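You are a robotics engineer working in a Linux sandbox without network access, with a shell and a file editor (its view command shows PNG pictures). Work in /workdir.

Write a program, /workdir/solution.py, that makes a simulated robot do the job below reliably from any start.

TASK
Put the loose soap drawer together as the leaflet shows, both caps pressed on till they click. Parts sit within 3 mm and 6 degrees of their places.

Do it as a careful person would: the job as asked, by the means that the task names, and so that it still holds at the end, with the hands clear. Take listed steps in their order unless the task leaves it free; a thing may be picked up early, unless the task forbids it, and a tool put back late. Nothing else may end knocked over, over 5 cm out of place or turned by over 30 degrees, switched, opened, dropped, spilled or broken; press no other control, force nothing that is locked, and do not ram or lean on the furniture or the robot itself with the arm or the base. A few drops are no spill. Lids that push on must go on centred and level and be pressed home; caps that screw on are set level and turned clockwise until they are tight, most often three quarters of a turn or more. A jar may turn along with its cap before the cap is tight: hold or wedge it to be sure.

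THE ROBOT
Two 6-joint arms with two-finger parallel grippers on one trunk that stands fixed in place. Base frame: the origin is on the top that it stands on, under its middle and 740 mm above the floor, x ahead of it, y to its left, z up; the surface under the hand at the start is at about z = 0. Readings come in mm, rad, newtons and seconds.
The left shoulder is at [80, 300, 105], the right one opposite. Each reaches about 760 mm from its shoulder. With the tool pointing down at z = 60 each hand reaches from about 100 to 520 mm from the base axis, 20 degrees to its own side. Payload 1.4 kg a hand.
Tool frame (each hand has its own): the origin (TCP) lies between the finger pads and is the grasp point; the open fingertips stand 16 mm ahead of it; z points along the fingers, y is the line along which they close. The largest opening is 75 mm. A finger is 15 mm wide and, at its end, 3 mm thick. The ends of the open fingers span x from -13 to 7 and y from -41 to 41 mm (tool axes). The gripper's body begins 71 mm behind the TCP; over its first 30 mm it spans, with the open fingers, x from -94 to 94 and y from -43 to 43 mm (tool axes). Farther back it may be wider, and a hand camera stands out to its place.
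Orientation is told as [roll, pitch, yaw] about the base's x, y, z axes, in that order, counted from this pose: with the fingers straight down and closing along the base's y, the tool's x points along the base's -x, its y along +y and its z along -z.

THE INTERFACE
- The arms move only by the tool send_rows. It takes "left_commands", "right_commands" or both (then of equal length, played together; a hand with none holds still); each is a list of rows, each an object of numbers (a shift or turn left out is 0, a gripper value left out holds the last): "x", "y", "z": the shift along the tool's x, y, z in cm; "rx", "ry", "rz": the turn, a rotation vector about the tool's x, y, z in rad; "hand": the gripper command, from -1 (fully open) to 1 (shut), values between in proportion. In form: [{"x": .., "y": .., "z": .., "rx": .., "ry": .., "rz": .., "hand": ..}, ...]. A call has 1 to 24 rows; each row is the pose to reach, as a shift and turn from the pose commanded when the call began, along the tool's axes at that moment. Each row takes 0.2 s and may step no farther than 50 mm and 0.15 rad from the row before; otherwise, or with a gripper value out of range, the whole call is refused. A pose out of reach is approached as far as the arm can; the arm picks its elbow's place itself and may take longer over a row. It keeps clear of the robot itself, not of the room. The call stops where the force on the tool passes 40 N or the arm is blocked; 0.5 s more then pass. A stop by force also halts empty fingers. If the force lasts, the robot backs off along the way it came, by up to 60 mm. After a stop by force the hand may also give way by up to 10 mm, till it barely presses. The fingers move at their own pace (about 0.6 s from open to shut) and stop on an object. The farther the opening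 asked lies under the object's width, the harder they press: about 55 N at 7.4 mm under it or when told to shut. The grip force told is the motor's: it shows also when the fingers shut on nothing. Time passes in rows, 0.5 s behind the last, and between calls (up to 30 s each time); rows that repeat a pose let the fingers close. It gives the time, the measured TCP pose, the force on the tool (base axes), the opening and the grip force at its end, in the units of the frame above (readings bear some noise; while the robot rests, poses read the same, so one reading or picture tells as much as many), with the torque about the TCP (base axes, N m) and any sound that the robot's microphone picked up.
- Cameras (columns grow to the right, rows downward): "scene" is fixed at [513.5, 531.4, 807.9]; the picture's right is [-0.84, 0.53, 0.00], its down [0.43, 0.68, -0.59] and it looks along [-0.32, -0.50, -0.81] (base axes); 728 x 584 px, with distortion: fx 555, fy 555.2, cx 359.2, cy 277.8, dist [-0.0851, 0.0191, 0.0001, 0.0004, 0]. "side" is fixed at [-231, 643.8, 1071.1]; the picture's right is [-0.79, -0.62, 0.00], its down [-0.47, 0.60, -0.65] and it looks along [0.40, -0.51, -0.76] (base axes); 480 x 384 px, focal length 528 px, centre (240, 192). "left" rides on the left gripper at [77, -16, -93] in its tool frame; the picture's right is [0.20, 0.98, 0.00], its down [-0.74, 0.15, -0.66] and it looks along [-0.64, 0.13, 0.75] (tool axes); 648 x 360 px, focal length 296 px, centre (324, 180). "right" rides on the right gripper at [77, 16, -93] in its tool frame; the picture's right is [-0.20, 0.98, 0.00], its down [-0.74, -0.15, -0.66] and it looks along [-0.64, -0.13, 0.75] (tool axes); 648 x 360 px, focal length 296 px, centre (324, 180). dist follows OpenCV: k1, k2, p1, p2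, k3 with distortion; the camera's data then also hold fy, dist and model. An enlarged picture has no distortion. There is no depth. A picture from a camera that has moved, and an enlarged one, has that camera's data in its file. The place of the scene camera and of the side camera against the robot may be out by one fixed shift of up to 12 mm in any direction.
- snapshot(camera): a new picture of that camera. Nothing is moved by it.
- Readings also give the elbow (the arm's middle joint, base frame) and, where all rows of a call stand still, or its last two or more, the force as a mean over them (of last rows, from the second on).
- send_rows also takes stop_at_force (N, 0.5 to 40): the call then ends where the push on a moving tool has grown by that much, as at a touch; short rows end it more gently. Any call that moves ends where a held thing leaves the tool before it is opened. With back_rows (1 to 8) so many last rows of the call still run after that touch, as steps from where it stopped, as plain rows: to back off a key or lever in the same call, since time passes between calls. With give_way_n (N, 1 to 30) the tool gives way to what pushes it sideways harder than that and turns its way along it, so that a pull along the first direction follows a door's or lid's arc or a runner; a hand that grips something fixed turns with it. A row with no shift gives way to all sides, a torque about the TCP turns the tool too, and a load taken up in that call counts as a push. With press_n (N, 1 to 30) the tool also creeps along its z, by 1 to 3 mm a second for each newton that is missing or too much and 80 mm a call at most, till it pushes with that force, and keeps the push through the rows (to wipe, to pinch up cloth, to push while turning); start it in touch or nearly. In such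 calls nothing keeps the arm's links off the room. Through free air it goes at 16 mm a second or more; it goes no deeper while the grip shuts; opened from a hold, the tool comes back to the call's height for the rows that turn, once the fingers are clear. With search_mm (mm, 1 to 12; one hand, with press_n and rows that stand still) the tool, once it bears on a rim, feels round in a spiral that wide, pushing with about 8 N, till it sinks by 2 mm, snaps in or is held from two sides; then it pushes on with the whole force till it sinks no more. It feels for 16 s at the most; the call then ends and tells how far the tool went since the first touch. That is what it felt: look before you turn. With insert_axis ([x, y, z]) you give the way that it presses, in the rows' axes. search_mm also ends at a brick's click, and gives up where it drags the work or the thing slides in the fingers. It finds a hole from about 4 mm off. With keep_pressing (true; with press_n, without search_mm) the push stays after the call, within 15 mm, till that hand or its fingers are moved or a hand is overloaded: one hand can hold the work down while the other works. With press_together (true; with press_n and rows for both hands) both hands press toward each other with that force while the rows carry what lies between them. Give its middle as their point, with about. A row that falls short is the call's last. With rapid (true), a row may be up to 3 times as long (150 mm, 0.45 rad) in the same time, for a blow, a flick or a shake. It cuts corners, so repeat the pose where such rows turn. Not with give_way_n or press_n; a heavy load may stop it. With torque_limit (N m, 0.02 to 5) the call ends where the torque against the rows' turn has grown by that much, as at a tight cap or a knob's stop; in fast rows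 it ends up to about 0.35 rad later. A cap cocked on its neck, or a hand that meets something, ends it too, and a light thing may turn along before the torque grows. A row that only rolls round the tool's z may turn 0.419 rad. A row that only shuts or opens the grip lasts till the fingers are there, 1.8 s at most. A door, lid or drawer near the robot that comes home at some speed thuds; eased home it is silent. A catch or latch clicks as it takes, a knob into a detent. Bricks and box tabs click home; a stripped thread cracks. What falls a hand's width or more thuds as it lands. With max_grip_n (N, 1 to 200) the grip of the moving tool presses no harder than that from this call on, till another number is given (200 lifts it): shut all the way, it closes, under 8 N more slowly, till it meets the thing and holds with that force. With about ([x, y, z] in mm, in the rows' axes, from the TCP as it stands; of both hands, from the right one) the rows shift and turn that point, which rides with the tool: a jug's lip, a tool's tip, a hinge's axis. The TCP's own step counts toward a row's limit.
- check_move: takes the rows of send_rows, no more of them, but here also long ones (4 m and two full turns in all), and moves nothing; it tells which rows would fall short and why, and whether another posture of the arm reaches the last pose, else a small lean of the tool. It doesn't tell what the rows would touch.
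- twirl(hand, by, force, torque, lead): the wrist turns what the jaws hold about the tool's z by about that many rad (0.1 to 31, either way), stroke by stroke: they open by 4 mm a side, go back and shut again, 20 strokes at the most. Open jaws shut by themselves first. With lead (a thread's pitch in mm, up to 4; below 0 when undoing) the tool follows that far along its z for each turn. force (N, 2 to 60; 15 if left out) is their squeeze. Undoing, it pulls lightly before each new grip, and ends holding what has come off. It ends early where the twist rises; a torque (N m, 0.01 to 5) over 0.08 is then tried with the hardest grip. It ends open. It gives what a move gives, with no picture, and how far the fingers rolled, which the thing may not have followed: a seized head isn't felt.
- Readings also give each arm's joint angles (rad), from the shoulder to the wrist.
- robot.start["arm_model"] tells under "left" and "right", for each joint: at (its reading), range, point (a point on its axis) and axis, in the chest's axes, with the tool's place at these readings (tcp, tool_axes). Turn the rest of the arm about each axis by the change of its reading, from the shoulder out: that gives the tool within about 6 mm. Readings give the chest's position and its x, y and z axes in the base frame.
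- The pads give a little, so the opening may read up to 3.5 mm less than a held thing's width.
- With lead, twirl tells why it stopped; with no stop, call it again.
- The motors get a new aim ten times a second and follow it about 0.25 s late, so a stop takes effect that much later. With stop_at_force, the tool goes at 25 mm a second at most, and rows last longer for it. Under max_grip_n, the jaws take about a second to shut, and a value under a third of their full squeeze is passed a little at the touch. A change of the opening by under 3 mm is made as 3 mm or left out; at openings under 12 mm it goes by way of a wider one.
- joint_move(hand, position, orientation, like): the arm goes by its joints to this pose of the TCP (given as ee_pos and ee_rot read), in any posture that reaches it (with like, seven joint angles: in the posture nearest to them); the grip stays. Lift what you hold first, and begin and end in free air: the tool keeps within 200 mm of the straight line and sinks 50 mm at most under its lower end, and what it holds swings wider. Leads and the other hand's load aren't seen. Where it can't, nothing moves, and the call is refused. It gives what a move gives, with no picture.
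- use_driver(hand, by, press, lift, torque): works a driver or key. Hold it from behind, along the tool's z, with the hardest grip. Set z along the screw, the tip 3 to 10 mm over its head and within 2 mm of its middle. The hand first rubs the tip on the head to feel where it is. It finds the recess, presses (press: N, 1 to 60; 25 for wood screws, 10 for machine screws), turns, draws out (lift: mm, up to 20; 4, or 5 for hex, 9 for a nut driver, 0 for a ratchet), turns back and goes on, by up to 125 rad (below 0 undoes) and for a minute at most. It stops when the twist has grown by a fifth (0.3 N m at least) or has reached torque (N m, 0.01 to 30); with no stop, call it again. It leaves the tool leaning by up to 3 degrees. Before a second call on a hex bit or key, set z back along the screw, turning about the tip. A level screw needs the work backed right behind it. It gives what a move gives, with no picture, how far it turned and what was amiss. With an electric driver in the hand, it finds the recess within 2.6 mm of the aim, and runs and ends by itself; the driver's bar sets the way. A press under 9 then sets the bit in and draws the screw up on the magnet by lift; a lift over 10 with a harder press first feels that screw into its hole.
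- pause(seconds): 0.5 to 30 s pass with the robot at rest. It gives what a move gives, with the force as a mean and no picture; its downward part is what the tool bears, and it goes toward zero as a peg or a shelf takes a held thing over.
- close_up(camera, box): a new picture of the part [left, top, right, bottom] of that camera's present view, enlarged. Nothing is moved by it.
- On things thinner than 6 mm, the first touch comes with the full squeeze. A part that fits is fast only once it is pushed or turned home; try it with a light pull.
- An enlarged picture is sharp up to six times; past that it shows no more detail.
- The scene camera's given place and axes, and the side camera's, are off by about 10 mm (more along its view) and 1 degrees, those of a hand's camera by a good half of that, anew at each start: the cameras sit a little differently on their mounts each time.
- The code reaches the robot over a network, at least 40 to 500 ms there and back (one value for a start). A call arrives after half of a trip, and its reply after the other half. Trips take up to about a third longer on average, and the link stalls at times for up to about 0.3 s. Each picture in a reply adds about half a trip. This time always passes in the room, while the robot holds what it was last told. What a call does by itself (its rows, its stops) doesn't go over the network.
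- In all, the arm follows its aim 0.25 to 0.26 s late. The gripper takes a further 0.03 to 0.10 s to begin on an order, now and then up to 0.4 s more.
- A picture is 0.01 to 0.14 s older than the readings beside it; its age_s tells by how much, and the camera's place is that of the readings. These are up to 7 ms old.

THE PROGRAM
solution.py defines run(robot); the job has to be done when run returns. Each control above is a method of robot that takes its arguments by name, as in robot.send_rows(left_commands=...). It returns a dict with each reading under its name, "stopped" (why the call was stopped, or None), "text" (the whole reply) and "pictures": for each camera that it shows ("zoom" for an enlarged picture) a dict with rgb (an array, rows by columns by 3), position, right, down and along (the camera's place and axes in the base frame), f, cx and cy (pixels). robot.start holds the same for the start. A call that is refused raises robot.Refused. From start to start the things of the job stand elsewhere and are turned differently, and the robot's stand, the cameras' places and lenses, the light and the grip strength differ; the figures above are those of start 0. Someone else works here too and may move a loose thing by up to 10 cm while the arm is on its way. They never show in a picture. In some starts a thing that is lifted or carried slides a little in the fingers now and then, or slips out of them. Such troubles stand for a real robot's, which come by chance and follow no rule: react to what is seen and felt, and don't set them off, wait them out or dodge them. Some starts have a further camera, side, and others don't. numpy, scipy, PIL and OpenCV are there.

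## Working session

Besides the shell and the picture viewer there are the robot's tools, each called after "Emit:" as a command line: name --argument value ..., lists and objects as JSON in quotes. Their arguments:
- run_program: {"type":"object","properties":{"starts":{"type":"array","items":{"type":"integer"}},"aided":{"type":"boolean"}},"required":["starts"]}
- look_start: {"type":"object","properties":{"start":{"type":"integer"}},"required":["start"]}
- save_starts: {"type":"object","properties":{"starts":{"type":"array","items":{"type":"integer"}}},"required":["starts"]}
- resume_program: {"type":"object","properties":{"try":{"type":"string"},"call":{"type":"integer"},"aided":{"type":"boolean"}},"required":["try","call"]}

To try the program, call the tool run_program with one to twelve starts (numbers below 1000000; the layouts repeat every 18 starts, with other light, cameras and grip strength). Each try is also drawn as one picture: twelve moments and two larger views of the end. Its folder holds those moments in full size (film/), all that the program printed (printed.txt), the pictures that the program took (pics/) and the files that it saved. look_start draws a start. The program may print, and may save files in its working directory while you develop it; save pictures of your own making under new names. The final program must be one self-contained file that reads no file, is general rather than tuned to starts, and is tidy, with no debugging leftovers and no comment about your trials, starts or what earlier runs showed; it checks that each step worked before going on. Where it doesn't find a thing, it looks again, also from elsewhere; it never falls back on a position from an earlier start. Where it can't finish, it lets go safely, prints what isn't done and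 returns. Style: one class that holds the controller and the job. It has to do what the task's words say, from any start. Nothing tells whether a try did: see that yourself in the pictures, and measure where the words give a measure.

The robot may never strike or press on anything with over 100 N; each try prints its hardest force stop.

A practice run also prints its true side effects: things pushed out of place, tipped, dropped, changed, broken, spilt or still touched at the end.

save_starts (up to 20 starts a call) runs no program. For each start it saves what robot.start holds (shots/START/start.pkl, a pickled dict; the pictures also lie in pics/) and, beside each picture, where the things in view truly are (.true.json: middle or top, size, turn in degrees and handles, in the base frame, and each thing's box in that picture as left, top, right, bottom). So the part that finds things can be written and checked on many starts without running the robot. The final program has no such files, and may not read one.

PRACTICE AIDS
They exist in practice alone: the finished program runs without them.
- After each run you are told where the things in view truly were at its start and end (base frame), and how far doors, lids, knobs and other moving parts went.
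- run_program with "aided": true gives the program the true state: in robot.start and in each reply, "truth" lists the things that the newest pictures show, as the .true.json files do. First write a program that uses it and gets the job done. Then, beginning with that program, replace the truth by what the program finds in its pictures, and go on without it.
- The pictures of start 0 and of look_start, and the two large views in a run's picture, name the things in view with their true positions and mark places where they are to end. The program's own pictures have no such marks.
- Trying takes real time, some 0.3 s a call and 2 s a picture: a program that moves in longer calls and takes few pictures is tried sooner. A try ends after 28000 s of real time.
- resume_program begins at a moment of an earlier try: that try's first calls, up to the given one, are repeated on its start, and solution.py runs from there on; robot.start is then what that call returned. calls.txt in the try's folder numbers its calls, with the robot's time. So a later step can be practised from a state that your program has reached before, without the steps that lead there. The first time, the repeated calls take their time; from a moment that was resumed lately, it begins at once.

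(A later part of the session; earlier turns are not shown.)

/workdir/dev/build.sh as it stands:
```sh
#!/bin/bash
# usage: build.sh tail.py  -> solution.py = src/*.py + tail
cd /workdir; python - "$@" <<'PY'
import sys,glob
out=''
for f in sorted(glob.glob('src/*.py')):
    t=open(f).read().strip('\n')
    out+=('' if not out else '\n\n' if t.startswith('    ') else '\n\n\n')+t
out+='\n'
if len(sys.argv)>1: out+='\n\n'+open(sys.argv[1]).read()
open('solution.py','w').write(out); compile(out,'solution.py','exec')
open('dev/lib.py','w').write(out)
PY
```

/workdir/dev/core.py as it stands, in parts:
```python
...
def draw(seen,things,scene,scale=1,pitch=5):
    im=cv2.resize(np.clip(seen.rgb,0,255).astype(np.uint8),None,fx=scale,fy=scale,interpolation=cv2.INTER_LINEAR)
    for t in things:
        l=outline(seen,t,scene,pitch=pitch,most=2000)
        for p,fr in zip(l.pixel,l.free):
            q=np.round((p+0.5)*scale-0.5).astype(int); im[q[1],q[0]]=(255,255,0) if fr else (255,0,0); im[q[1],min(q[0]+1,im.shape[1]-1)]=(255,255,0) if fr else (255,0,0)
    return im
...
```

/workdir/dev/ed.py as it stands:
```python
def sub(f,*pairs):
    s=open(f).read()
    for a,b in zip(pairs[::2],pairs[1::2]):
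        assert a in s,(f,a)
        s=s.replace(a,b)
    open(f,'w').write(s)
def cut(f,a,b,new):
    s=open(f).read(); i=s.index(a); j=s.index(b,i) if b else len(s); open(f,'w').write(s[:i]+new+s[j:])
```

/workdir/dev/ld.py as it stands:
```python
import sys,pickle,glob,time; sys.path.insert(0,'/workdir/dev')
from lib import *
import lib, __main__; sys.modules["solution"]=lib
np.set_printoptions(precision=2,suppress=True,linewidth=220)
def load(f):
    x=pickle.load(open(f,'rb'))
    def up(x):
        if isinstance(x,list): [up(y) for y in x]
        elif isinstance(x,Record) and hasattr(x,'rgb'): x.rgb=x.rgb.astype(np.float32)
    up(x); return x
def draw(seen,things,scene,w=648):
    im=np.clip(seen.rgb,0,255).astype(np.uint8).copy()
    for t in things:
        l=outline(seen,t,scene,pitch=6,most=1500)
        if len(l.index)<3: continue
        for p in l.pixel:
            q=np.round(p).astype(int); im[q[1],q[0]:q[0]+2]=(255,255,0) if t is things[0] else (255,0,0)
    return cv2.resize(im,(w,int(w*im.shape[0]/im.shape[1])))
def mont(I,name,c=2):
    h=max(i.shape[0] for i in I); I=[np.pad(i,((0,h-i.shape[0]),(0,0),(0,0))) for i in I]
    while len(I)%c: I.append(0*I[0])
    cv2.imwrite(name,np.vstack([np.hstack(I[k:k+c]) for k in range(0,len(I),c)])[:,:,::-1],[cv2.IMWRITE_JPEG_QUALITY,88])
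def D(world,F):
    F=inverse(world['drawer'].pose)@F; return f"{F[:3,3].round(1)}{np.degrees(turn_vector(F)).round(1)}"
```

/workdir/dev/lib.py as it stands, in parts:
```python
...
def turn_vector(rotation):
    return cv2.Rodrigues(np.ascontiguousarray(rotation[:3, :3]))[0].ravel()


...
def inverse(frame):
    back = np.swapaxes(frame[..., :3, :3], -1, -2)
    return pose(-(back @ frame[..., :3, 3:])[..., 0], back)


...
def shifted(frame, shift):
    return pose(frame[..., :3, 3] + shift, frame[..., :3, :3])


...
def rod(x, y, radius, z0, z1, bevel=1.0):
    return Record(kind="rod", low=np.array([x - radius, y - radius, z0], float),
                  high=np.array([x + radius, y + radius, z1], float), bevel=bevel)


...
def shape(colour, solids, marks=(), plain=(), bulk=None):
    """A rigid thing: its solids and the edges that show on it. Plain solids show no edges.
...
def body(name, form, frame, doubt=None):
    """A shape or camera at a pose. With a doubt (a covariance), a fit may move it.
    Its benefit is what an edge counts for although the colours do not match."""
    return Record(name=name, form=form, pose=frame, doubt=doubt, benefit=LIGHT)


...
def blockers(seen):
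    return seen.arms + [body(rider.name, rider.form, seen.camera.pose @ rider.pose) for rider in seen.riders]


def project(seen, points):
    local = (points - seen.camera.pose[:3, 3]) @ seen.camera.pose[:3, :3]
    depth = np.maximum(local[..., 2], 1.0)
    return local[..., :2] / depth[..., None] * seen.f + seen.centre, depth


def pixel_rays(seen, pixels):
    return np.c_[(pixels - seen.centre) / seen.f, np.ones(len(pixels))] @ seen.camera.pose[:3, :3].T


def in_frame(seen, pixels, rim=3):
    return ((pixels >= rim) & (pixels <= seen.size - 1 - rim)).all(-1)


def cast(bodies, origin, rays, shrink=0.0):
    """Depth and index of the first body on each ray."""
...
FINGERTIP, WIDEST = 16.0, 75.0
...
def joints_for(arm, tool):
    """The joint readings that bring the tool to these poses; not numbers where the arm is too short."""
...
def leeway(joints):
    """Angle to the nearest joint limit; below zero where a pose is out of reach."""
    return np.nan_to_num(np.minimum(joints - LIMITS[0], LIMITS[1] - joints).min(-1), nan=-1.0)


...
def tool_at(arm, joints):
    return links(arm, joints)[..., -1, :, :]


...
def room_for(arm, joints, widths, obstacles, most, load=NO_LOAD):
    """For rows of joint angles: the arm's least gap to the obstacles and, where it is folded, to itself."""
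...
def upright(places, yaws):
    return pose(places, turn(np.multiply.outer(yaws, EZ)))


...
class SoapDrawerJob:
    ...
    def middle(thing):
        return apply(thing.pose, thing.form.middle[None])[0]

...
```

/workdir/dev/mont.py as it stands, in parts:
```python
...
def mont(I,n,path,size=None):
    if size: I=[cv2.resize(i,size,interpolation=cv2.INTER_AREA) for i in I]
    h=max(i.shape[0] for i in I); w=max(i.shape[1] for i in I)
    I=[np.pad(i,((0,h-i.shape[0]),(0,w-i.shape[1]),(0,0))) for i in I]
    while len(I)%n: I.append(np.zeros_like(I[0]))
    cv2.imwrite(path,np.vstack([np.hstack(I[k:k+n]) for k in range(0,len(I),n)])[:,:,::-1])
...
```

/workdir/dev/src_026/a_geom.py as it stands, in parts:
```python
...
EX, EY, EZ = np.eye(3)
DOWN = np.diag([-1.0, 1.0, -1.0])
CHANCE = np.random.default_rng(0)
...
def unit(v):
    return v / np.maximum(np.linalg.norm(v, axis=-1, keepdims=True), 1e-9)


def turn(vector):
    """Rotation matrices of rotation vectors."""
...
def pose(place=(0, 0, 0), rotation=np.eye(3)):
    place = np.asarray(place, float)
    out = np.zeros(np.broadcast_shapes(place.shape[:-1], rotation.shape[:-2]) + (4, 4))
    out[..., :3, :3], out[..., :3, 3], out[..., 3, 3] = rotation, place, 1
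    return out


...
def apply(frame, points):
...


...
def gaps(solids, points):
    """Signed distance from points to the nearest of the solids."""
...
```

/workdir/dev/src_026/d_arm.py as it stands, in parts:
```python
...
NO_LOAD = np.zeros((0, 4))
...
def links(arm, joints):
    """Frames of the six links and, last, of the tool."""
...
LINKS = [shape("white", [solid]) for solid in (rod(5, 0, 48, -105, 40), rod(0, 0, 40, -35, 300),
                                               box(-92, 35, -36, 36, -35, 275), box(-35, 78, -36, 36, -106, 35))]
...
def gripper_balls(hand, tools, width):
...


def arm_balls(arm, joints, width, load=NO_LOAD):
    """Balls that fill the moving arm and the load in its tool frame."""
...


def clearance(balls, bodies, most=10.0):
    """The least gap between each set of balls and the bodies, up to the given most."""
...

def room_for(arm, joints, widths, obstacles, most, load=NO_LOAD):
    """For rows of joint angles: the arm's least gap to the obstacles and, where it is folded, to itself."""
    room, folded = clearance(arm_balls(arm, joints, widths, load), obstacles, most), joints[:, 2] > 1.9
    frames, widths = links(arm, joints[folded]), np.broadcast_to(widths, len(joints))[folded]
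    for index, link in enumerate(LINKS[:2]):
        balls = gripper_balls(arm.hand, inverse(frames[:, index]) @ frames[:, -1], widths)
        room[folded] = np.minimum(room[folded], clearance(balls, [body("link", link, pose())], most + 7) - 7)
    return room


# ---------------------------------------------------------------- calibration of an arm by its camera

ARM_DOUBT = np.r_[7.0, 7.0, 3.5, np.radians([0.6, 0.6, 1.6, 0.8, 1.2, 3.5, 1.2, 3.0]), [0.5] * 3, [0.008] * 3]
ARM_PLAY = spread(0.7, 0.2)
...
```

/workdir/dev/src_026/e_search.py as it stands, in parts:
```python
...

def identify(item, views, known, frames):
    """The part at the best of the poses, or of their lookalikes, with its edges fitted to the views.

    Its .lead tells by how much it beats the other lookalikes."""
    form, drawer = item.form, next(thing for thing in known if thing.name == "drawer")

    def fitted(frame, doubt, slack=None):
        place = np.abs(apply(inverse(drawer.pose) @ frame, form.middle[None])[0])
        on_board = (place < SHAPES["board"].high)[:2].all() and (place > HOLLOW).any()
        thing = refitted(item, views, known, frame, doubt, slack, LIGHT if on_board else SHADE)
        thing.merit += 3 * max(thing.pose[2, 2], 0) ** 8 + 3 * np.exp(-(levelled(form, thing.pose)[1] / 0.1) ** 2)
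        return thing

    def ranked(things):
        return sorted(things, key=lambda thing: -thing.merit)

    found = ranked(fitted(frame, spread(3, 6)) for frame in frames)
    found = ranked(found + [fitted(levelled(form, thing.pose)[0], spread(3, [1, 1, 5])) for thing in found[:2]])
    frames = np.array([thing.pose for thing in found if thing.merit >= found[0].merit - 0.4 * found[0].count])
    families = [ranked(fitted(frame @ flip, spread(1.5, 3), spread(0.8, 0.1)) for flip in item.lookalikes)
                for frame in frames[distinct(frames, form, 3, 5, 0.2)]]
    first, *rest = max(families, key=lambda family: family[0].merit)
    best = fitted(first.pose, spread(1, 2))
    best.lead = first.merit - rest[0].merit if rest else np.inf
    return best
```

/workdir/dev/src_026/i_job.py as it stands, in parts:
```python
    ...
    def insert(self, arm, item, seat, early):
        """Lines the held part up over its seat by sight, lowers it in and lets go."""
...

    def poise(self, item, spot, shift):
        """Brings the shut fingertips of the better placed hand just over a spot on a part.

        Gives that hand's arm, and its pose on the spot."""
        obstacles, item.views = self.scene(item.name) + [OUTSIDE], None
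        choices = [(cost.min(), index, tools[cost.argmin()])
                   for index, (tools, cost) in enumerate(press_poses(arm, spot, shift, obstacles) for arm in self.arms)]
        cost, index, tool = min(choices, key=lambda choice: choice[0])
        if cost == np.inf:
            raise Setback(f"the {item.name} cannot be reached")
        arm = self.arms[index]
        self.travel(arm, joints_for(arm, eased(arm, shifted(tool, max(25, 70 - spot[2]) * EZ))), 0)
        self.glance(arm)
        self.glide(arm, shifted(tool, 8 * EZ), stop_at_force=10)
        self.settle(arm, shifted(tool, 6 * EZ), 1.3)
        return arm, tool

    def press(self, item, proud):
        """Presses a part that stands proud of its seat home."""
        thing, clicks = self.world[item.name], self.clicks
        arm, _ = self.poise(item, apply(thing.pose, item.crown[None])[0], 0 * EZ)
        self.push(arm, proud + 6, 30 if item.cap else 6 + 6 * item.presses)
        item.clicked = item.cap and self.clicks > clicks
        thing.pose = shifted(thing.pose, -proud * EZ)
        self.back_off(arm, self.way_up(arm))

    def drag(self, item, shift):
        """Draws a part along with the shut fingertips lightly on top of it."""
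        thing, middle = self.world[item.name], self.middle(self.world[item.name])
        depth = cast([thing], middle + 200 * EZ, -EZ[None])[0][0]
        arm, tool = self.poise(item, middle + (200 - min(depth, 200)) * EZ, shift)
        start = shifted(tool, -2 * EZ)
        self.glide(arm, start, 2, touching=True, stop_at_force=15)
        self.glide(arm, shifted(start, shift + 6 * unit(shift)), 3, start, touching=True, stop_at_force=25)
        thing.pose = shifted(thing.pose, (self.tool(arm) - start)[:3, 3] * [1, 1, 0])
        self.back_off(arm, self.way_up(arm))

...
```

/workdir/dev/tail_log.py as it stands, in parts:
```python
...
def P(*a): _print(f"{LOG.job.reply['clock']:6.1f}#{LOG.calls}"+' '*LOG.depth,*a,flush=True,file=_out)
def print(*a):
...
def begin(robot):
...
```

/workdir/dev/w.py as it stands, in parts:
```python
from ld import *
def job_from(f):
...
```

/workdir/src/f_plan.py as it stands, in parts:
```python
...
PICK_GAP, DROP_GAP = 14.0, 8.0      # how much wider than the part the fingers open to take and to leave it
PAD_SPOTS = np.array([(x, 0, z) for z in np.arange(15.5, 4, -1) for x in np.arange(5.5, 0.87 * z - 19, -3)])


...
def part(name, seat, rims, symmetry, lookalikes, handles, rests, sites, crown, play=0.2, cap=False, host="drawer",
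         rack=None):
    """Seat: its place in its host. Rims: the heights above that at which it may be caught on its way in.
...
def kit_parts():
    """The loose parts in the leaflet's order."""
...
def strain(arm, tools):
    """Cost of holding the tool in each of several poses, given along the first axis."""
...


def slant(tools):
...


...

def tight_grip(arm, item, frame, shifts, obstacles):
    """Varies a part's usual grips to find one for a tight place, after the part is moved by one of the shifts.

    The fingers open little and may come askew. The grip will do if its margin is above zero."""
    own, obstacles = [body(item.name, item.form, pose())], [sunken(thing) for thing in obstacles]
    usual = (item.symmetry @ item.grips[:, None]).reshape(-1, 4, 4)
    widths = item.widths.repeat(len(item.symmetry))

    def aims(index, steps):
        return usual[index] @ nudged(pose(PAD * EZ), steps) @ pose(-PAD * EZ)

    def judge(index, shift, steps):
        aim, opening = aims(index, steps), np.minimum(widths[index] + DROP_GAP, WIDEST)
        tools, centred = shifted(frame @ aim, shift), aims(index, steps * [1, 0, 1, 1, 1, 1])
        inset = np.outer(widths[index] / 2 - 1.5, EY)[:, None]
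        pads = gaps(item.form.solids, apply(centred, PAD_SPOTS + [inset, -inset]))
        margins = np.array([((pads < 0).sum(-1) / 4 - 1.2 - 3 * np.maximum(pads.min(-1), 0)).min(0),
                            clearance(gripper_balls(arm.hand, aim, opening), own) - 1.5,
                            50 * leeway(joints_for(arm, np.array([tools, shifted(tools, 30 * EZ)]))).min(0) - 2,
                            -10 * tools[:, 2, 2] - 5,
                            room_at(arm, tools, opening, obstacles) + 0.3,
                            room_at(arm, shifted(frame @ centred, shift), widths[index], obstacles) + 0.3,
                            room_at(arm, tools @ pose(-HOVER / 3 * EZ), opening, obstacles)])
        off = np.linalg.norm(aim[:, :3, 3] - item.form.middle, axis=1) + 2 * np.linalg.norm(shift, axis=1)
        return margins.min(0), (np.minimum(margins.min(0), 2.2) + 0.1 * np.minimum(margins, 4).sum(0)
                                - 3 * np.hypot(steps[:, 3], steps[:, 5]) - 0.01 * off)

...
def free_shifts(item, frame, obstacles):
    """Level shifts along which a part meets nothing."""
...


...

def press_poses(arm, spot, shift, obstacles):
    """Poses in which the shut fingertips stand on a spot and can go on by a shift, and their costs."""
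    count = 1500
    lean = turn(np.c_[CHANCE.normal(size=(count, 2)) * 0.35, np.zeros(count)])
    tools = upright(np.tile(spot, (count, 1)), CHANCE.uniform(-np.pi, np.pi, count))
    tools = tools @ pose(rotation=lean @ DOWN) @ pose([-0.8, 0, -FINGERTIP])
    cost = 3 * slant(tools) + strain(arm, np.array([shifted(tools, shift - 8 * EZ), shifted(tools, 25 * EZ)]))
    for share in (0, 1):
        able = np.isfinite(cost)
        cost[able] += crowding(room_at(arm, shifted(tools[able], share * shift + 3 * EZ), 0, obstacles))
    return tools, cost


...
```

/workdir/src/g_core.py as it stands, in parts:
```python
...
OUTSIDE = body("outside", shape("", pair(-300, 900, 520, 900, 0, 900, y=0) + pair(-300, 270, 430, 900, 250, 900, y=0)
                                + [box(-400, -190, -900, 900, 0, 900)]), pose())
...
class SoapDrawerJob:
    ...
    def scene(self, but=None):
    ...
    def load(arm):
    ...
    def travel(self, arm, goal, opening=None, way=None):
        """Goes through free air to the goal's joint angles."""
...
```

```bash
cd /workdir && python - <<'E'
import sys; sys.path.insert(0,'dev')
from ed import *
sub('src/f_plan.py','''PAD_SPOTS = np.array([(x, 0, z) for z in np.arange(15.5, 4, -1) for x in np.arange(5.5, 0.87 * z - 19, -3)])
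''','','''def tight_grip(arm''','''def pad_spots(rim):
    """Points all over a finger's pad, but for a rim."""
    return np.array([(x, 0, z) for z in np.arange(16 - rim / 3, 4, -1)
                     for x in np.arange(6.8 - rim, 0.87 * z - 20.3 + rim, -3)])


def tight_grip(arm''','''    The fingers open little and may come askew. The grip will do if its margin is above zero."""
''','''    The fingers open little and may come askew. A curved face has to meet the pads well inside their rims,
    or it is squeezed out. The grip will do if its margin is above zero."""
''','''    widths = item.widths.repeat(len(item.symmetry))

''','''    widths, curved = item.widths.repeat(len(item.symmetry)), any(solid.kind == "rod" for solid in item.form.bulk)
    spots, give, skew = (pad_spots(4.5), 0.15, 0) if curved else (pad_spots(1.3), 1.5, 1)

''','''        inset = np.outer(widths[index] / 2 - 1.5, EY)[:, None]
        pads = gaps(item.form.solids, apply(centred, PAD_SPOTS + [inset, -inset]))
''','''        inset = np.outer(widths[index] / 2 - give, EY)[:, None]
        pads = gaps(item.form.solids, apply(aims(index, steps * [1, 0, 1, skew, 1, skew]), spots + [inset, -inset]))
''','''def press_poses(arm, spot, shift, obstacles):
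    """Poses in which the shut fingertips stand on a spot and can go on by a shift, and their costs."""
    count = 1500
    lean = turn(np.c_[CHANCE.normal(size=(count, 2)) * 0.35, np.zeros(count)])
    tools = upright(np.tile(spot, (count, 1)), CHANCE.uniform(-np.pi, np.pi, count))
    tools = tools @ pose(rotation=lean @ DOWN) @ pose([-0.8, 0, -FINGERTIP])
    cost = 3 * slant(tools) + strain(''','''def press_poses(arm, spots, shift, obstacles):
    """Poses in which the shut fingertips stand on a spot, rather the first, and can go on by a shift, and their costs."""
    count = 3000 * len(spots)
    lean, rank = turn(np.c_[CHANCE.normal(size=(count, 2)) * 0.35, np.zeros(count)]), np.arange(count) % len(spots)
    tools = upright(spots[rank], CHANCE.uniform(-np.pi, np.pi, count))
    tools = tools @ pose(rotation=lean @ DOWN) @ pose([-0.8, 0, -FINGERTIP])
    cost = 2 * rank + 3 * slant(tools) + strain(''')
sub('src/i_job.py','''    def poise(self, item, spot, shift):
        """Brings the shut fingertips of the better placed hand just over a spot on a part.
''','''    def poise(self, item, spots, shift):
        """Brings the shut fingertips of the better placed hand just over one of the spots on a part.
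''','press_poses(arm, spot, shift','press_poses(arm, spots, shift','max(25, 70 - spot[2])','max(25, 85 - tool[2, 3])',
'apply(thing.pose, item.crown[None])[0], 0 * EZ)','apply(thing.pose, item.crown[None]), 0 * EZ)',
'''        thing, middle = self.world[item.name], self.middle(self.world[item.name])
        depth = cast([thing], middle + 200 * EZ, -EZ[None])[0][0]
        arm, tool = self.poise(item, middle + (200 - min(depth, 200)) * EZ, shift)
''','''        thing = self.world[item.name]
        above, rays = self.middle(thing) + 500 * EZ, np.outer([0, 4, 8], unit(shift)) - 500 * EZ
        arm, tool = self.poise(item, above + np.minimum(cast([thing], above, rays)[0], 1)[:, None] * rays, shift)
''')
E
dev/build.sh; grep -n "bulk" src/a_geom.py; cat dev/tail_r.py dev/b.sh; cd dev; cat > fl2.py <<'E'
from w import *
job=job_from('../runs/026_start247/ck362.pkl'); item=job.parts[7]
obs=job.scene(item.name)+[OUTSIDE]
for x,y in((170,320),(160,300),(150,300),(140,286),(140,320),(130,290),(119,274),(120,340)):
    F=pose([x,y,0]); s=f'{x} {y}'
    for shifts in (np.zeros((1,3)),free_shifts(item,F,obs)):
        g=[tight_grip(a,item,F,shifts,obs) for a in job.arms]
        s+=' | '+' '.join(f'{r.margin:.1f} {r.shift.round()} {r.aim[:3,3].round()}' for r in g)
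    sh=max(g,key=lambda r:r.merit).shift
    s+=str([press_poses(a,np.array([x,y,22.])+np.outer([0,4,8],unit(sh)),sh,obs)[1].min().round(1) for a in job.arms])
    print(s,flush=True)
E
python -W ignore fl2.py
```

```text
178:def shape(colour, solids, marks=(), plain=(), bulk=None):
180:    The bulk is a rough stand-in for the solids."""
196:    return Record(colour=colour, solids=solids, bulk=bulk or solids, edges=rows, hollow=hollow, low=low, high=high,
def run(robot):
    job=resume(robot,'/workdir/runs/020_start180/bw166.pkl')
    a=job.arms[0]; a.held=None; a.lead=np.zeros(6); a.moves=0; a.slip=pose(); job.forget(job.parts[1])
    job.parts=job.parts[:2]
    try: job.assemble()
    except Exception: P(traceback.format_exc()); _print(traceback.format_exc()[-500:])
    _print('seated',len(job.seated),'cpu',round(time.process_time()))
#!/bin/bash
cd /workdir; cat dev/tail_log.py dev/tail_$1.py > /tmp/tail.py; dev/build.sh; cp dev/lib.py /tmp/lib.py; dev/build.sh /tmp/tail.py; cp /tmp/lib.py dev/lib.py
170 320 | 2.1 [0. 0. 0.] [ 0.  2. 28.] 0.8 [0. 0. 0.] [ 4. -9. 28.] | 2.3 [ 0. 12.  0.] [ 1.  0. 31.] 1.6 [-4. -4.  0.] [ 3. -7. 25.][np.float64(0.4), np.float64(11.4)]
160 300 | 2.4 [0. 0. 0.] [ 2.  1. 24.] 1.5 [0. 0. 0.] [  4. -10.  23.] | 2.4 [-2. -6.  0.] [ 2.  1. 23.] 1.5 [ 4. -4.  0.] [ 2. -5. 24.][np.float64(0.7), np.float64(6.6)]
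150 300 | 2.3 [0. 0. 0.] [ 4.  2. 25.] -0.3 [0. 0. 0.] [ 9. -6. 29.] | 2.4 [ 4. -4.  0.] [ 3.  2. 21.] 1.6 [ 14. -33.   0.] [ 1. -6. 24.][np.float64(1.3), np.float64(7.2)]
140 286 | 0.6 [0. 0. 0.] [ 9.  1. 24.] -3.7 [0. 0. 0.] [ 12. -10.  21.] | 2.3 [12.  0.  0.] [ 3.  2. 19.] 2.3 [ 21. -21.   0.] [ 4. -3. 26.][np.float64(2.1), np.float64(7.9)]
140 320 | 1.3 [0. 0. 0.] [ 6.  1. 28.] -4.7 [0. 0. 0.] [13. -9. 21.] | 2.2 [11. 28.  0.] [ 4. -3. 23.] 1.2 [ 16. -39.   0.] [ 6. -4. 22.][np.float64(2.1), np.float64(12.3)]
130 290 | -1.6 [0. 0. 0.] [11. -3. 20.] -8.8 [0. 0. 0.] [16. -9. 17.] | 2.4 [ 21. -21.   0.] [ 3.  1. 19.] 1.7 [ 21. -21.   0.] [ 3. -2. 27.][np.float64(6.7), np.float64(inf)]
119 274 | -6.2 [0. 0. 0.] [17. -4. 32.] -9.1 [0. 0. 0.] [ 17. -11.  30.] | 2.6 [ 25. -25.   0.] [ 4.  1. 19.] 1.6 [ 28. -11.   0.] [ 6. -5. 26.][np.float64(inf), np.float64(inf)]
120 340 | -3.2 [0. 0. 0.] [ 5.  2. 18.] -11.9 [0. 0. 0.] [ 18. -12.  32.] | 2.4 [25. 25.  0.] [ 3. -1. 24.] 1.1 [42.  0.  0.] [ 4. -9. 22.][np.float64(3.2), np.float64(inf)]
```

```bash
cd /workdir/dev && cat > fl3.py <<'E'
from w import *
job=job_from('../runs/026_start247/ck380.pkl'); item=job.parts[7]; print(job.world[item.name].pose[:3,3], job.arms[0].base[:3,3])
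I=[]
views,world=load('../runs/026_start247/'+sorted(glob.glob('../runs/026_start247/fp*.pkl'))[0].split('/')[-1])
L=shape('white',[rod(5, 0, 48, -105, 40)])
for v in views:
    for a in job.arms:
        b=body('b',L,a.base); p,d=project(v,a.base[:3,3]-70*EZ)
        if in_frame(v,p,20) and d>50: I.append(draw(v,[b],[b]))
mont(I[:6],'/tmp/e.jpg',3)
E
python -W ignore fl3.py
```

```text
[120.28 273.44  -0.35] [ 68.79 294.15 103.72]
```

View /tmp/e.jpg

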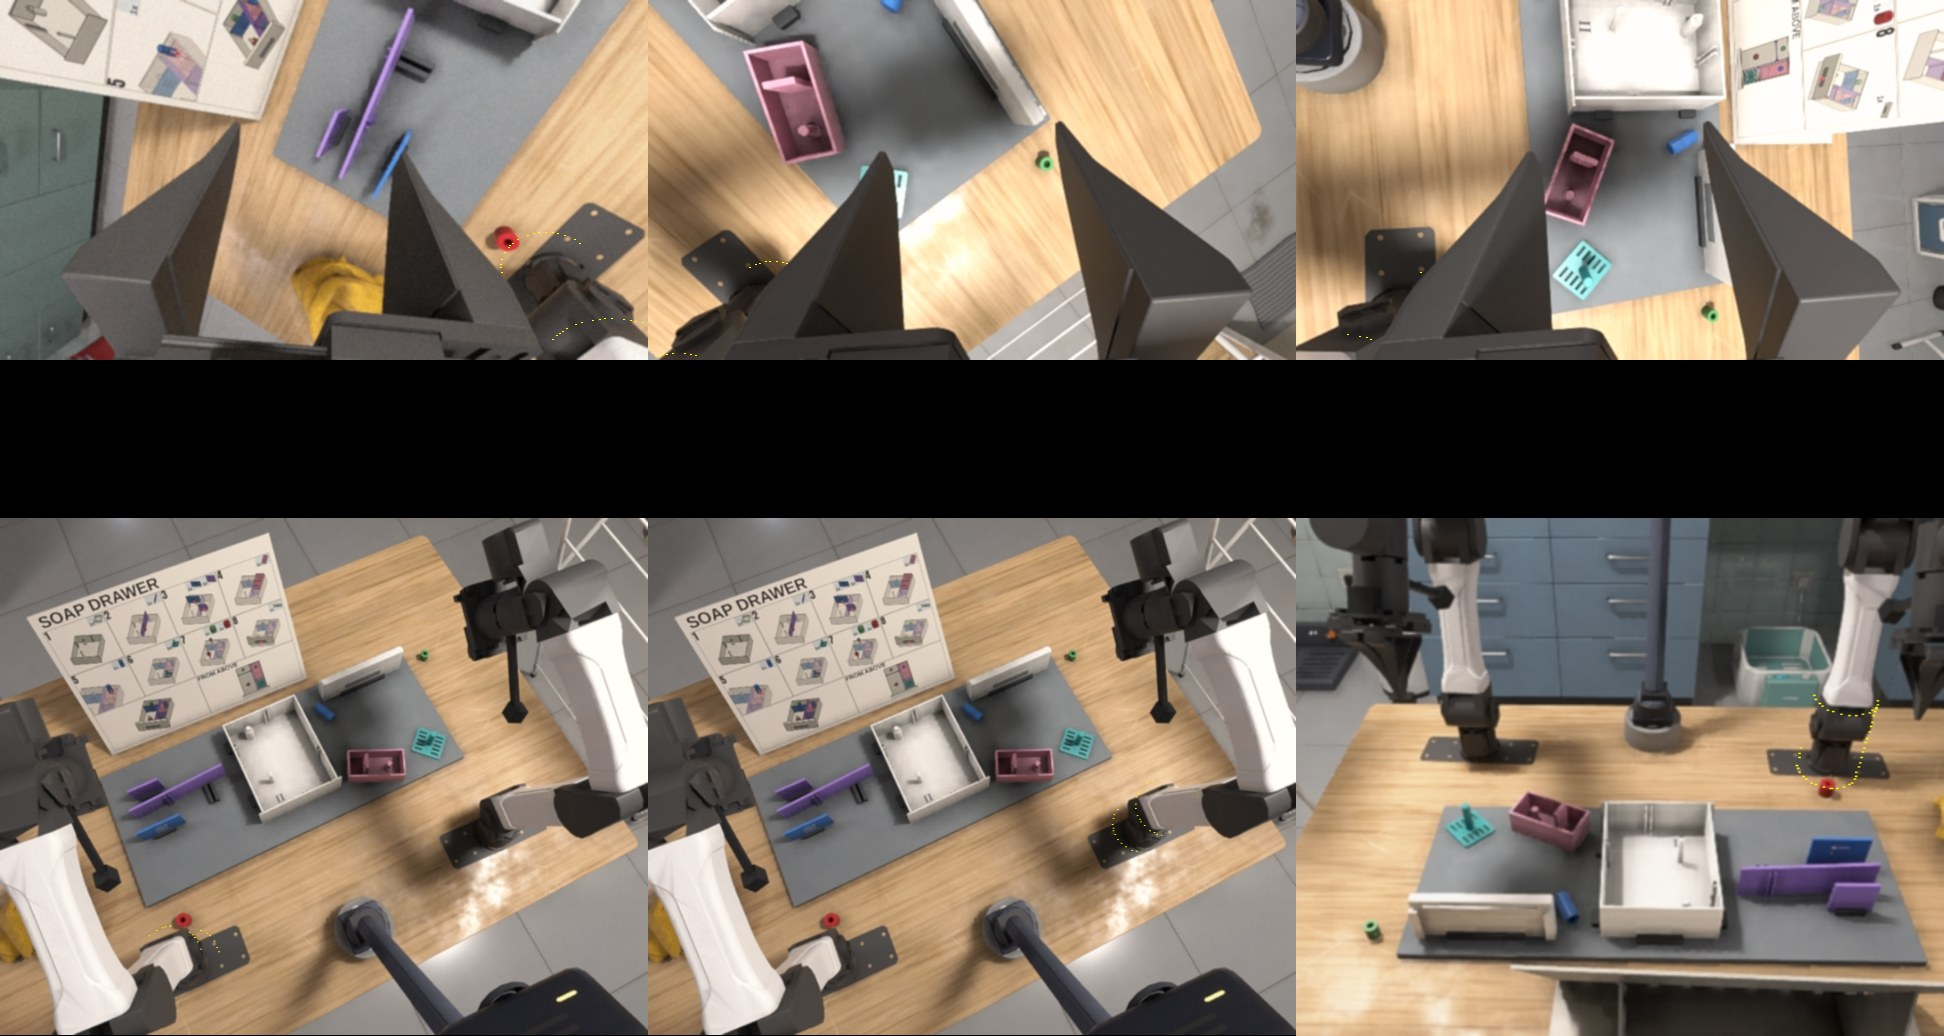

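```bash
cd /workdir && cat > dev/tail_c.py <<'E'
def run(robot):
    job=begin(robot); arm=job.arms[0]; out=[]
    for k in range(6):
        b=arm.base[:3,3]*[1,1,0]; ang=CHANCE.uniform(-0.8,0.8); d=np.array([np.cos(ang),np.sin(ang),0])
        tools,cost=press_poses(arm,(b+85*d+45*EZ)[None],-30*d*0,job.scene())
        ok=leeway(joints_for(arm,shifted(tools,-35*d-23*EZ)))>0.03
        cost=np.where(ok,cost+3*CHANCE.random(len(cost)),np.inf); tool=tools[cost.argmin()]
        job.parts=[]
        job.travel(arm,joints_for(arm,shifted(tool,30*d+40*EZ)),0)
        for r in range(84,44,-4):
            goal=shifted(tool,(r-85)*d-23*EZ); j=joints_for(arm,goal)
            move=inverse(tool_at(arm.nominal,arm.joints+arm.lead))@tool_at(arm.nominal,j)
            row=dict(zip(("x", "y", "z", "rx", "ry", "rz"), np.r_[move[:3, 3] / 10, turn_vector(move)].tolist()))
            t=robot.check_move(left_commands=[row])['text']
            P(k,r,tool[:3,2],room_for(arm,j[None],0,[],20).round(1),t[:260].replace('\n',' '))
E
dev/b.sh c
```

```text
(no output)
```

Emit:
run_program --starts '[9]' --aided true

```text
start 9: the program ran to its end; ended at 32 s after 66 calls; force stops 0; side effects: none; picture: runs/027_start9/film.png
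truly, at the start (base frame, mm): long divider middle [423.0, 192.0, 40.0], turned -101.0 degrees; short divider middle [502.0, 284.0, 40.0], turned -101.0 degrees; liquid gate middle [423.0, 299.0, 40.0], turned -101.0 degrees; softener cup middle [313.0, -104.0, 39.0], turned 177.0 degrees; prewash sieve middle [286.0, -209.0, 38.0], turned -101.0 degrees; level float middle [309.0, 398.0, 11.0], turned -103.0 degrees; drawer front panel middle [457.0, -186.0, 47.0], turned -101.0 degrees; siphon cap middle [386.0, -92.0, 22.0], turned -34.0 degrees; release catch middle [353.0, -319.0, 9.0], turned -5.0 degrees; small yellow t-shirt middle [423.0, 540.0, 30.0], its own corners (two of the hem, then the upper outer ends) [[367.0, 534.0, 1.0], [391.0, 593.0, 1.0], [423.0, 637.0, 1.0], [464.0, 514.0, 1.0]], the middle of its top edge [421.0, 592.0, 33.0], 21% lying open; soap drawer middle [406.0, 48.0, 42.0], turned -101.0 degrees; soap drawer parts board middle [396.0, 49.0, 12.0], turned -101.0 degrees; soap drawer leaflet middle [654.0, 6.0, 133.0], turned -100.0 degrees
truly, at the end (base frame, mm): long divider middle [423.0, 192.0, 40.0], turned -101.0 degrees; short divider middle [502.0, 284.0, 40.0], turned -101.0 degrees; liquid gate middle [423.0, 299.0, 40.0], turned -101.0 degrees; softener cup middle [313.0, -104.0, 39.0], turned 177.0 degrees; prewash sieve middle [286.0, -209.0, 38.0], turned -101.0 degrees; level float middle [309.0, 398.0, 11.0], turned -103.0 degrees; drawer front panel middle [457.0, -186.0, 47.0], turned -101.0 degrees; siphon cap middle [386.0, -92.0, 22.0], turned -34.0 degrees; release catch middle [353.0, -319.0, 9.0], turned -5.0 degrees; small yellow t-shirt middle [423.0, 540.0, 30.0], its own corners (two of the hem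, then the upper outer ends) [[367.0, 534.0, 1.0], [391.0, 593.0, 1.0], [423.0, 637.0, 1.0], [464.0, 514.0, 1.0]], the middle of its top edge [421.0, 592.0, 33.0], 21% lying open; soap drawer middle [406.0, 48.0, 42.0], turned -101.0 degrees; soap drawer parts board middle [396.0, 49.0, 12.0], turned -101.0 degrees; soap drawer leaflet middle [654.0, 6.0, 133.0], turned -100.0 degrees
```

```bash
cd /workdir && cut -c10-230 runs/027_start9/log.txt
```

```text
0 84 [-0.3  -0.   -0.96] [9.6] every row is in reach
0 80 [-0.3  -0.   -0.96] [6.2] every row is in reach
0 76 [-0.3  -0.   -0.96] [1.9] every row is in reach
0 72 [-0.3  -0.   -0.96] [-2.3] every row is in reach
0 68 [-0.3  -0.   -0.96] [-5.8] every row is in reach
0 64 [-0.3  -0.   -0.96] [-8.2] left hand would fall short: row 1 (row 1: the arm would meet the robot's body; short by 4.0 mm and 0.0 rad; no clear posture reaches the last pose from here; it does with the tool turned by
0 60 [-0.3  -0.   -0.96] [-12.5] left hand would fall short: row 1 (row 1: the arm would meet the robot's body; short by 11.0 mm and 0.0 rad; no clear posture reaches the last pose from here; it does with the tool turned 
0 56 [-0.3  -0.   -0.96] [-16.7] left hand would fall short: row 1 (row 1: the arm would meet the robot's body; short by 17.0 mm and 0.0 rad; no clear posture reaches the last pose from here; it does with the tool turned 
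0 52 [-0.3  -0.   -0.96] [-20.9] left hand would fall short: row 1 (row 1: the arm would meet the robot's body; short by 22.0 mm and 0.0 rad; no clear posture reaches the last pose from here; it does with the tool turned 
0 48 [-0.3  -0.   -0.96] [-25.1] left hand would fall short: row 1 (row 1: the arm would meet the robot's body; short by 28.0 mm and 0.0 rad; no clear posture reaches the last pose from here)
1 84 [-0.16 -0.14 -0.98] [-7.5] every row is in reach
1 80 [-0.16 -0.14 -0.98] [-9.6] every row is in reach
1 76 [-0.16 -0.14 -0.98] [-11.6] every row is in reach
1 72 [-0.16 -0.14 -0.98] [-13.4] every row is in reach
1 68 [-0.16 -0.14 -0.98] [-15.] every row is in reach
1 64 [-0.16 -0.14 -0.98] [-16.4] left hand would fall short: row 1 (row 1: the arm would meet the robot's body; short by 9.0 mm and 0.0 rad; no clear posture reaches the last pose from here; it does with the tool turned b
1 60 [-0.16 -0.14 -0.98] [-19.] left hand would fall short: row 1 (row 1: the arm would meet the robot's body; short by 15.0 mm and 0.0 rad; no clear posture reaches the last pose from here; it does with the tool turned b
1 56 [-0.16 -0.14 -0.98] [-23.1] left hand would fall short: row 1 (row 1: the arm would meet the robot's body; short by 21.0 mm and 0.0 rad; no clear posture reaches the last pose from here)
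1 52 [-0.16 -0.14 -0.98] [-27.1] left hand would fall short: row 1 (row 1: the arm would meet the robot's body; short by 26.0 mm and 0.0 rad; no clear posture reaches the last pose from here)
1 48 [-0.16 -0.14 -0.98] [-28.8] left hand would fall short: row 1 (row 1: the arm would meet the robot's body; short by 31.0 mm and 0.0 rad; no clear posture reaches the last pose from here)
2 84 [-0.14  0.22 -0.96] [6.2] every row is in reach
2 80 [-0.14  0.22 -0.96] [2.] every row is in reach
2 76 [-0.14  0.22 -0.96] [-1.8] every row is in reach
2 72 [-0.14  0.22 -0.96] [-4.8] every row is in reach
2 68 [-0.14  0.22 -0.96] [-9.1] every row is in reach
2 64 [-0.14  0.22 -0.96] [-13.3] left hand would fall short: row 1 (row 1: the arm would meet the robot's body; short by 9.0 mm and 0.0 rad; no clear posture reaches the last pose from here; it does with the tool turned b
2 60 [-0.14  0.22 -0.96] [-17.6] left hand would fall short: row 1 (row 1: the arm would meet the robot's body; short by 14.0 mm and 0.0 rad; no clear posture reaches the last pose from here; it does with the tool turned 
2 56 [-0.14  0.22 -0.96] [-21.8] left hand would fall short: row 1 (row 1: the arm would meet the robot's body; short by 20.0 mm and 0.0 rad; no clear posture reaches the last pose from here; it does with the tool turned 
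2 52 [-0.14  0.22 -0.96] [-25.9] left hand would fall short: row 1 (row 1: the arm would meet the robot's body; short by 25.0 mm and 0.0 rad; no clear posture reaches the last pose from here)
2 48 [-0.14  0.22 -0.96] [-30.1] left hand would fall short: row 1 (row 1: the arm would meet the robot's body; short by 30.0 mm and 0.0 rad; no clear posture reaches the last pose from here)
3 84 [-0.24 -0.08 -0.97] [-5.2] every row is in reach
3 80 [-0.24 -0.08 -0.97] [-7.5] every row is in reach
3 76 [-0.24 -0.08 -0.97] [-9.7] every row is in reach
3 72 [-0.24 -0.08 -0.97] [-11.7] every row is in reach
3 68 [-0.24 -0.08 -0.97] [-13.5] every row is in reach
3 64 [-0.24 -0.08 -0.97] [-15.1] every row is in reach
3 60 [-0.24 -0.08 -0.97] [-16.5] left hand would fall short: row 1 (row 1: the arm would meet the robot's body; short by 11.0 mm and 0.0 rad; no clear posture reaches the last pose from here; it does with the tool turned 
3 56 [-0.24 -0.08 -0.97] [-18.6] left hand would fall short: row 1 (row 1: the arm would meet the robot's body; short by 16.0 mm and 0.0 rad; no clear posture reaches the last pose from here; it does with the tool turned 
3 52 [-0.24 -0.08 -0.97] [-22.7] left hand would fall short: row 1 (row 1: the arm would meet the robot's body; short by 22.0 mm and 0.0 rad; no clear posture reaches the last pose from here; it does with the tool turned 
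3 48 [-0.24 -0.08 -0.97] [-26.8] left hand would fall short: row 1 (row 1: the arm would meet the robot's body; short by 28.0 mm and 0.0 rad; no clear posture reaches the last pose from here)
4 84 [-0.04 -0.29 -0.96] [-2.3] every row is in reach
4 80 [-0.04 -0.29 -0.96] [-5.8] left hand would fall short: row 1 (row 1: the arm would meet the robot's body; short by 3.0 mm and 0.0 rad; no clear posture reaches the last pose from here; it does with the tool turned by
4 76 [-0.04 -0.29 -0.96] [-9.2] left hand would fall short: row 1 (row 1: the arm would meet the robot's body; short by 7.0 mm and 0.0 rad; no clear posture reaches the last pose from here; it does with the tool turned by
4 72 [-0.04 -0.29 -0.96] [-12.6] left hand would fall short: row 1 (row 1: the arm would meet the robot's body; short by 12.0 mm and 0.0 rad; no clear posture reaches the last pose from here; it does with the tool turned 
4 68 [-0.04 -0.29 -0.96] [-16.2] left hand would fall short: row 1 (row 1: the arm would meet the robot's body; short by 17.0 mm and 0.0 rad; no clear posture reaches the last pose from here; it does with the tool turned 
4 64 [-0.04 -0.29 -0.96] [-20.] left hand would fall short: row 1 (row 1: the arm would meet the robot's body; short by 23.0 mm and 0.0 rad; no clear posture reaches the last pose from here; it does with the tool turned b
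4 60 [-0.04 -0.29 -0.96] [-23.9] left hand would fall short: row 1 (row 1: the arm would meet the robot's body; short by 28.0 mm and 0.0 rad; no clear posture reaches the last pose from here; it does with the tool turned 
4 56 [-0.04 -0.29 -0.96] [-27.7] left hand would fall short: row 1 (row 1: the arm would meet the robot's body; short by 31.0 mm and 0.0 rad; no clear posture reaches the last pose from here; it does with the tool turned 
4 52 [-0.04 -0.29 -0.96] [-29.5] left hand would fall short: row 1 (row 1: the arm would meet the robot's body; short by 35.0 mm and 0.0 rad; no clear posture reaches the last pose from here)
4 48 [-0.04 -0.29 -0.96] [-30.5] left hand would fall short: row 1 (row 1: the arm would meet the robot's body; short by 41.0 mm and 0.0 rad; no clear posture reaches the last pose from here)
5 84 [-0.29 -0.09 -0.95] [8.5] every row is in reach
5 80 [-0.29 -0.09 -0.95] [4.1] every row is in reach
5 76 [-0.29 -0.09 -0.95] [-0.2] every row is in reach
5 72 [-0.29 -0.09 -0.95] [-4.3] every row is in reach
5 68 [-0.29 -0.09 -0.95] [-6.9] every row is in reach
5 64 [-0.29 -0.09 -0.95] [-10.7] left hand would fall short: row 1 (row 1: the arm would meet the robot's body; short by 7.0 mm and 0.0 rad; no clear posture reaches the last pose from here; it does with the tool turned b
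5 60 [-0.29 -0.09 -0.95] [-14.9] left hand would fall short: row 1 (row 1: the arm would meet the robot's body; short by 14.0 mm and 0.0 rad; no clear posture reaches the last pose from here; it does with the tool turned 
5 56 [-0.29 -0.09 -0.95] [-19.1] left hand would fall short: row 1 (row 1: the arm would meet the robot's body; short by 20.0 mm and 0.0 rad; no clear posture reaches the last pose from here; it does with the tool turned 
5 52 [-0.29 -0.09 -0.95] [-23.2] left hand would fall short: row 1 (row 1: the arm would meet the robot's body; short by 25.0 mm and 0.0 rad; no clear posture reaches the last pose from here; it does with the tool turned 
5 48 [-0.29 -0.09 -0.95] [-27.3] left hand would fall short: row 1 (row 1: the arm would meet the robot's body; short by 30.0 mm and 0.0 rad; no clear posture reaches the last pose from here)
```

```bash
cd /workdir && python - <<'E'
import sys; sys.path.insert(0,'dev')
from ed import *
cut('src/d_arm.py','def room_for(','''

# ---------------------------------------------------------------- calibration''','''def room_for(arm, joints, widths, obstacles, most, load=NO_LOAD):
    """For rows of joint angles: the arm's least gap to the obstacles and, where it is folded, to itself.
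    The latter counts as it is, and as the robot reckons it from its readings."""
    room, folded = clearance(arm_balls(arm, joints, widths, load), obstacles, most), joints[:, 2] > 1.9
    widths = np.broadcast_to(widths, len(joints))[folded]
    for model, margin in ((arm, 0), (arm.nominal, 3)):
        frames = links(model, joints[folded])
        for index, link in enumerate(LINKS[:2]):
            balls = gripper_balls(arm.hand, inverse(frames[:, index]) @ frames[:, -1], widths)
            gap = clearance(balls, [body("link", link, pose())], most + margin) - margin
            room[folded] = np.minimum(room[folded], gap)
    return room
''')
E
dev/build.sh; cd dev; python -W ignore fl2.py; cd ..; grep -n "release catch" runs/026_start244/log.txt | head -20 | cut -c1-170
```

```text
170 320 | 2.5 [0. 0. 0.] [ 1.  1. 29.] 0.8 [0. 0. 0.] [ 4. -9. 28.] | 2.2 [0. 0. 0.] [ 0.  1. 29.] 1.6 [-4. -4.  0.] [ 3. -7. 25.][np.float64(0.2), np.float64(10.9)]
160 300 | 2.5 [0. 0. 0.] [ 2.  2. 22.] 1.5 [0. 0. 0.] [  4. -10.  23.] | 2.6 [-0. -6.  0.] [ 1.  2. 20.] 1.5 [ 4. -4.  0.] [ 2. -5. 24.][np.float64(0.4), np.float64(6.6)]
150 300 | 2.4 [0. 0. 0.] [ 2.  1. 22.] -0.3 [0. 0. 0.] [ 9. -6. 29.] | 2.5 [-0. -6.  0.] [ 2.  2. 23.] 1.6 [ 14. -33.   0.] [ 1. -6. 24.][np.float64(0.7), np.float64(7.2)]
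140 286 | 2.0 [0. 0. 0.] [ 6.  2. 22.] -3.7 [0. 0. 0.] [ 12. -10.  21.] | 2.3 [12.  0.  0.] [ 3.  3. 24.] 2.3 [ 21. -21.   0.] [ 4. -3. 26.][np.float64(1.4), np.float64(7.9)]
140 320 | 2.0 [0. 0. 0.] [ 4.  1. 28.] -4.7 [0. 0. 0.] [13. -9. 21.] | 2.5 [33. 14.  0.] [-1.  1. 26.] 1.2 [ 16. -39.   0.] [ 6. -4. 22.][np.float64(1.2), np.float64(12.2)]
130 290 | 0.3 [0. 0. 0.] [ 9. -1. 28.] -8.8 [0. 0. 0.] [16. -9. 17.] | 2.4 [ 17. -17.   0.] [ 4.  2. 24.] 1.7 [ 21. -21.   0.] [ 3. -2. 27.][np.float64(3.4), np.float64(inf)]
119 274 | -1.9 [0. 0. 0.] [11. -6. 22.] -9.1 [0. 0. 0.] [ 17. -11.  30.] | 2.3 [24.  0.  0.] [ 4.  4. 25.] 1.6 [ 28. -11.   0.] [ 6. -5. 26.][np.float64(6.8), np.float64(inf)]
120 340 | -0.4 [0. 0. 0.] [10.  3. 22.] -11.9 [0. 0. 0.] [ 18. -12.  32.] | 2.4 [25. 25.  0.] [ 2. -0. 21.] 1.1 [42.  0.  0.] [ 4. -9. 22.][np.float64(2.7), np.float64(inf)]
253: 541.2#320   i46 release catch 0.89/163 lead 1
255: 549.6#324   i47 release catch 0.76/244 lead 2
257: 553.4#327   i48 release catch 0.77/336 lead 1
259: 558.5#330   i49 release catch 0.76/408 lead 3
260: 558.5#330  inspected release catch [ 154.8 -279.8   -2.4][-70.2 -70.2  68.7] 0.76 3.0
261: 558.5#330  way release catch right hand_over 6.9 
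262: 558.5#330  take right release catch [ -0. -10.   7.] [ 0.    0.98 -0.17] 18 
272: 584.1#340  way release catch right hand_over 6.5 
274: 604.4#344   take left release catch [-3.  0. 27.] [ 0.34  0.   -0.94] 18 
283: 625.7#355  way release catch left insert 0.7 0.0
316: 674.8#403 SETBACK the release catch does not go in
319: 677.8#404  way release catch left insert 1.2 0.0
350: 724.8#451 SETBACK the release catch does not go in
353: 727.9#452  way release catch left insert 1.1 0.0
390: 789.3#507 SETBACK the release catch does not go in
404: 823.5#524   i79 release catch 0.87/215 lead 7
406: 833.5#528   i80 release catch 0.83/325 lead 13
407: 833.5#528  inspected release catch [-185.3  -66.5    7.9][-34.5 175.8   0.2] 0.83 13.0
408: 833.5#528  way release catch right hand_over 3.8 
409: 833.5#528  take right release catch [-0. -2. -2.] [0.   0.17 0.98] 18 
```

View /workdir/runs/026_start244/m49.jpg

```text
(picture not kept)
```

```bash
cd /workdir && python - <<'E'
import sys; sys.path.insert(0,'dev')
from ed import *
sub('src/e_search.py','''def identify(''','''def bore_contrasts(views, thing, known):
    """For a cap's foot and for its top: how far the middle differs in brightness from the rim, at each bearing in sight."""
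    ring = turn(np.outer(np.arange(12) * np.pi / 6, EZ))[:, :, 0] * [[[2.8]], [[7.0]]]
    found = [[], []]
    for seen, top in ((seen, top) for seen in views for top in (0, 1)):
        points, eye = apply(thing.pose, ring + top * thing.form.high * EZ), seen.camera.pose[:3, 3]
        if unit(eye - points[0, 0]) @ thing.pose[:3, 2] * (2 * top - 1) > 0.3:
            pixel, depth = project(seen, points)
            hit = cast(known + blockers(seen), eye, pixel_rays(seen, pixel.reshape(-1, 2)))[0].reshape(depth.shape)
            bright = cv2.remap(seen.rgb, pixel.astype(np.float32), None, cv2.INTER_LINEAR).max(-1) + 6
            found[top] += np.abs(np.log(bright[0] / bright[1]))[(in_frame(seen, pixel) & (hit > depth)).all(0)].tolist()
    return found


def identify(''')
E
dev/build.sh; cd dev; cat > bo.py <<'E'
from w import *
items={i.name:i for i in kit_parts()}
for f in sorted(glob.glob('../runs/02[2-6]_start*/i*.pkl')):
    name,views,known,frames=load(f)
    if not items[name].cap or len(views[0].rgb)!=360: continue
    t=identify(items[name],views,known,frames)
    s=''
    for v in views:
        c=bore_contrasts([v],t,known); s+=' '+''.join(f'{"FT"[k]}{np.median(x):.2f}/{len(x)}' for k,x in enumerate(c) if len(x))
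    print(f[8:],name[:6],f'{t.score:.2f} lead {t.lead:.0f} up {t.pose[2,2]:.1f}',s,flush=True)
E
python -W ignore bo.py
```

```text
025_start221/i39.pkl releas 0.46 lead 17 up 1.0  T0.02/12 T0.02/12
025_start221/i40.pkl releas 0.37 lead 4 up 0.5  T0.18/12  
025_start222/i40.pkl releas 0.80 lead 9 up 0.0   F0.66/8 T0.02/12
025_start222/i41.pkl releas 0.79 lead 16 up -0.0   F0.65/8 T0.02/12 T0.03/12
025_start231/i44.pkl releas 0.02 lead 19 up 1.0  T0.02/12 T0.02/12
025_start233/i39.pkl releas 0.70 lead 19 up 1.0  T0.06/12 T0.01/12
026_start239/i25.pkl siphon 0.79 lead 25 up 0.0  F0.87/12 
026_start241/i44.pkl releas 0.79 lead 2 up -0.0    F0.19/12 F0.11/9
026_start242/i49.pkl releas 0.65 lead 16 up 1.0  T0.01/12 T0.03/12
026_start243/i44.pkl releas 0.78 lead 7 up -0.0  F0.59/12 T0.02/12 F0.32/12
026_start243/i45.pkl releas 0.80 lead 11 up -0.0  F0.59/12 T0.02/12 F0.29/12 F0.43/12
026_start244/i47.pkl releas 0.76 lead 2 up -0.0   T1.46/1 T0.65/12
026_start244/i48.pkl releas 0.77 lead 2 up 0.0    T0.52/12 T0.31/12
026_start244/i49.pkl releas 0.76 lead 3 up -0.0    T0.63/12 T0.38/12 
026_start245/i39.pkl releas 0.71 lead 7 up 0.1   T0.06/12
026_start245/i40.pkl releas 0.54 lead 12 up 0.1   T0.06/12 F0.39/12
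026_start245/i41.pkl releas 0.59 lead 15 up -0.0   T0.04/12 F0.29/12 F0.38/12
026_start245/i47.pkl releas 0.77 lead 15 up 0.0  F0.70/12 T0.03/12  T0.02/12
026_start247/i43.pkl releas 0.60 lead 7 up -1.0  F1.07/10 F1.30/12
026_start247/i44.pkl releas 0.65 lead 15 up -1.0  F1.03/10 F1.30/12 F1.17/12
```

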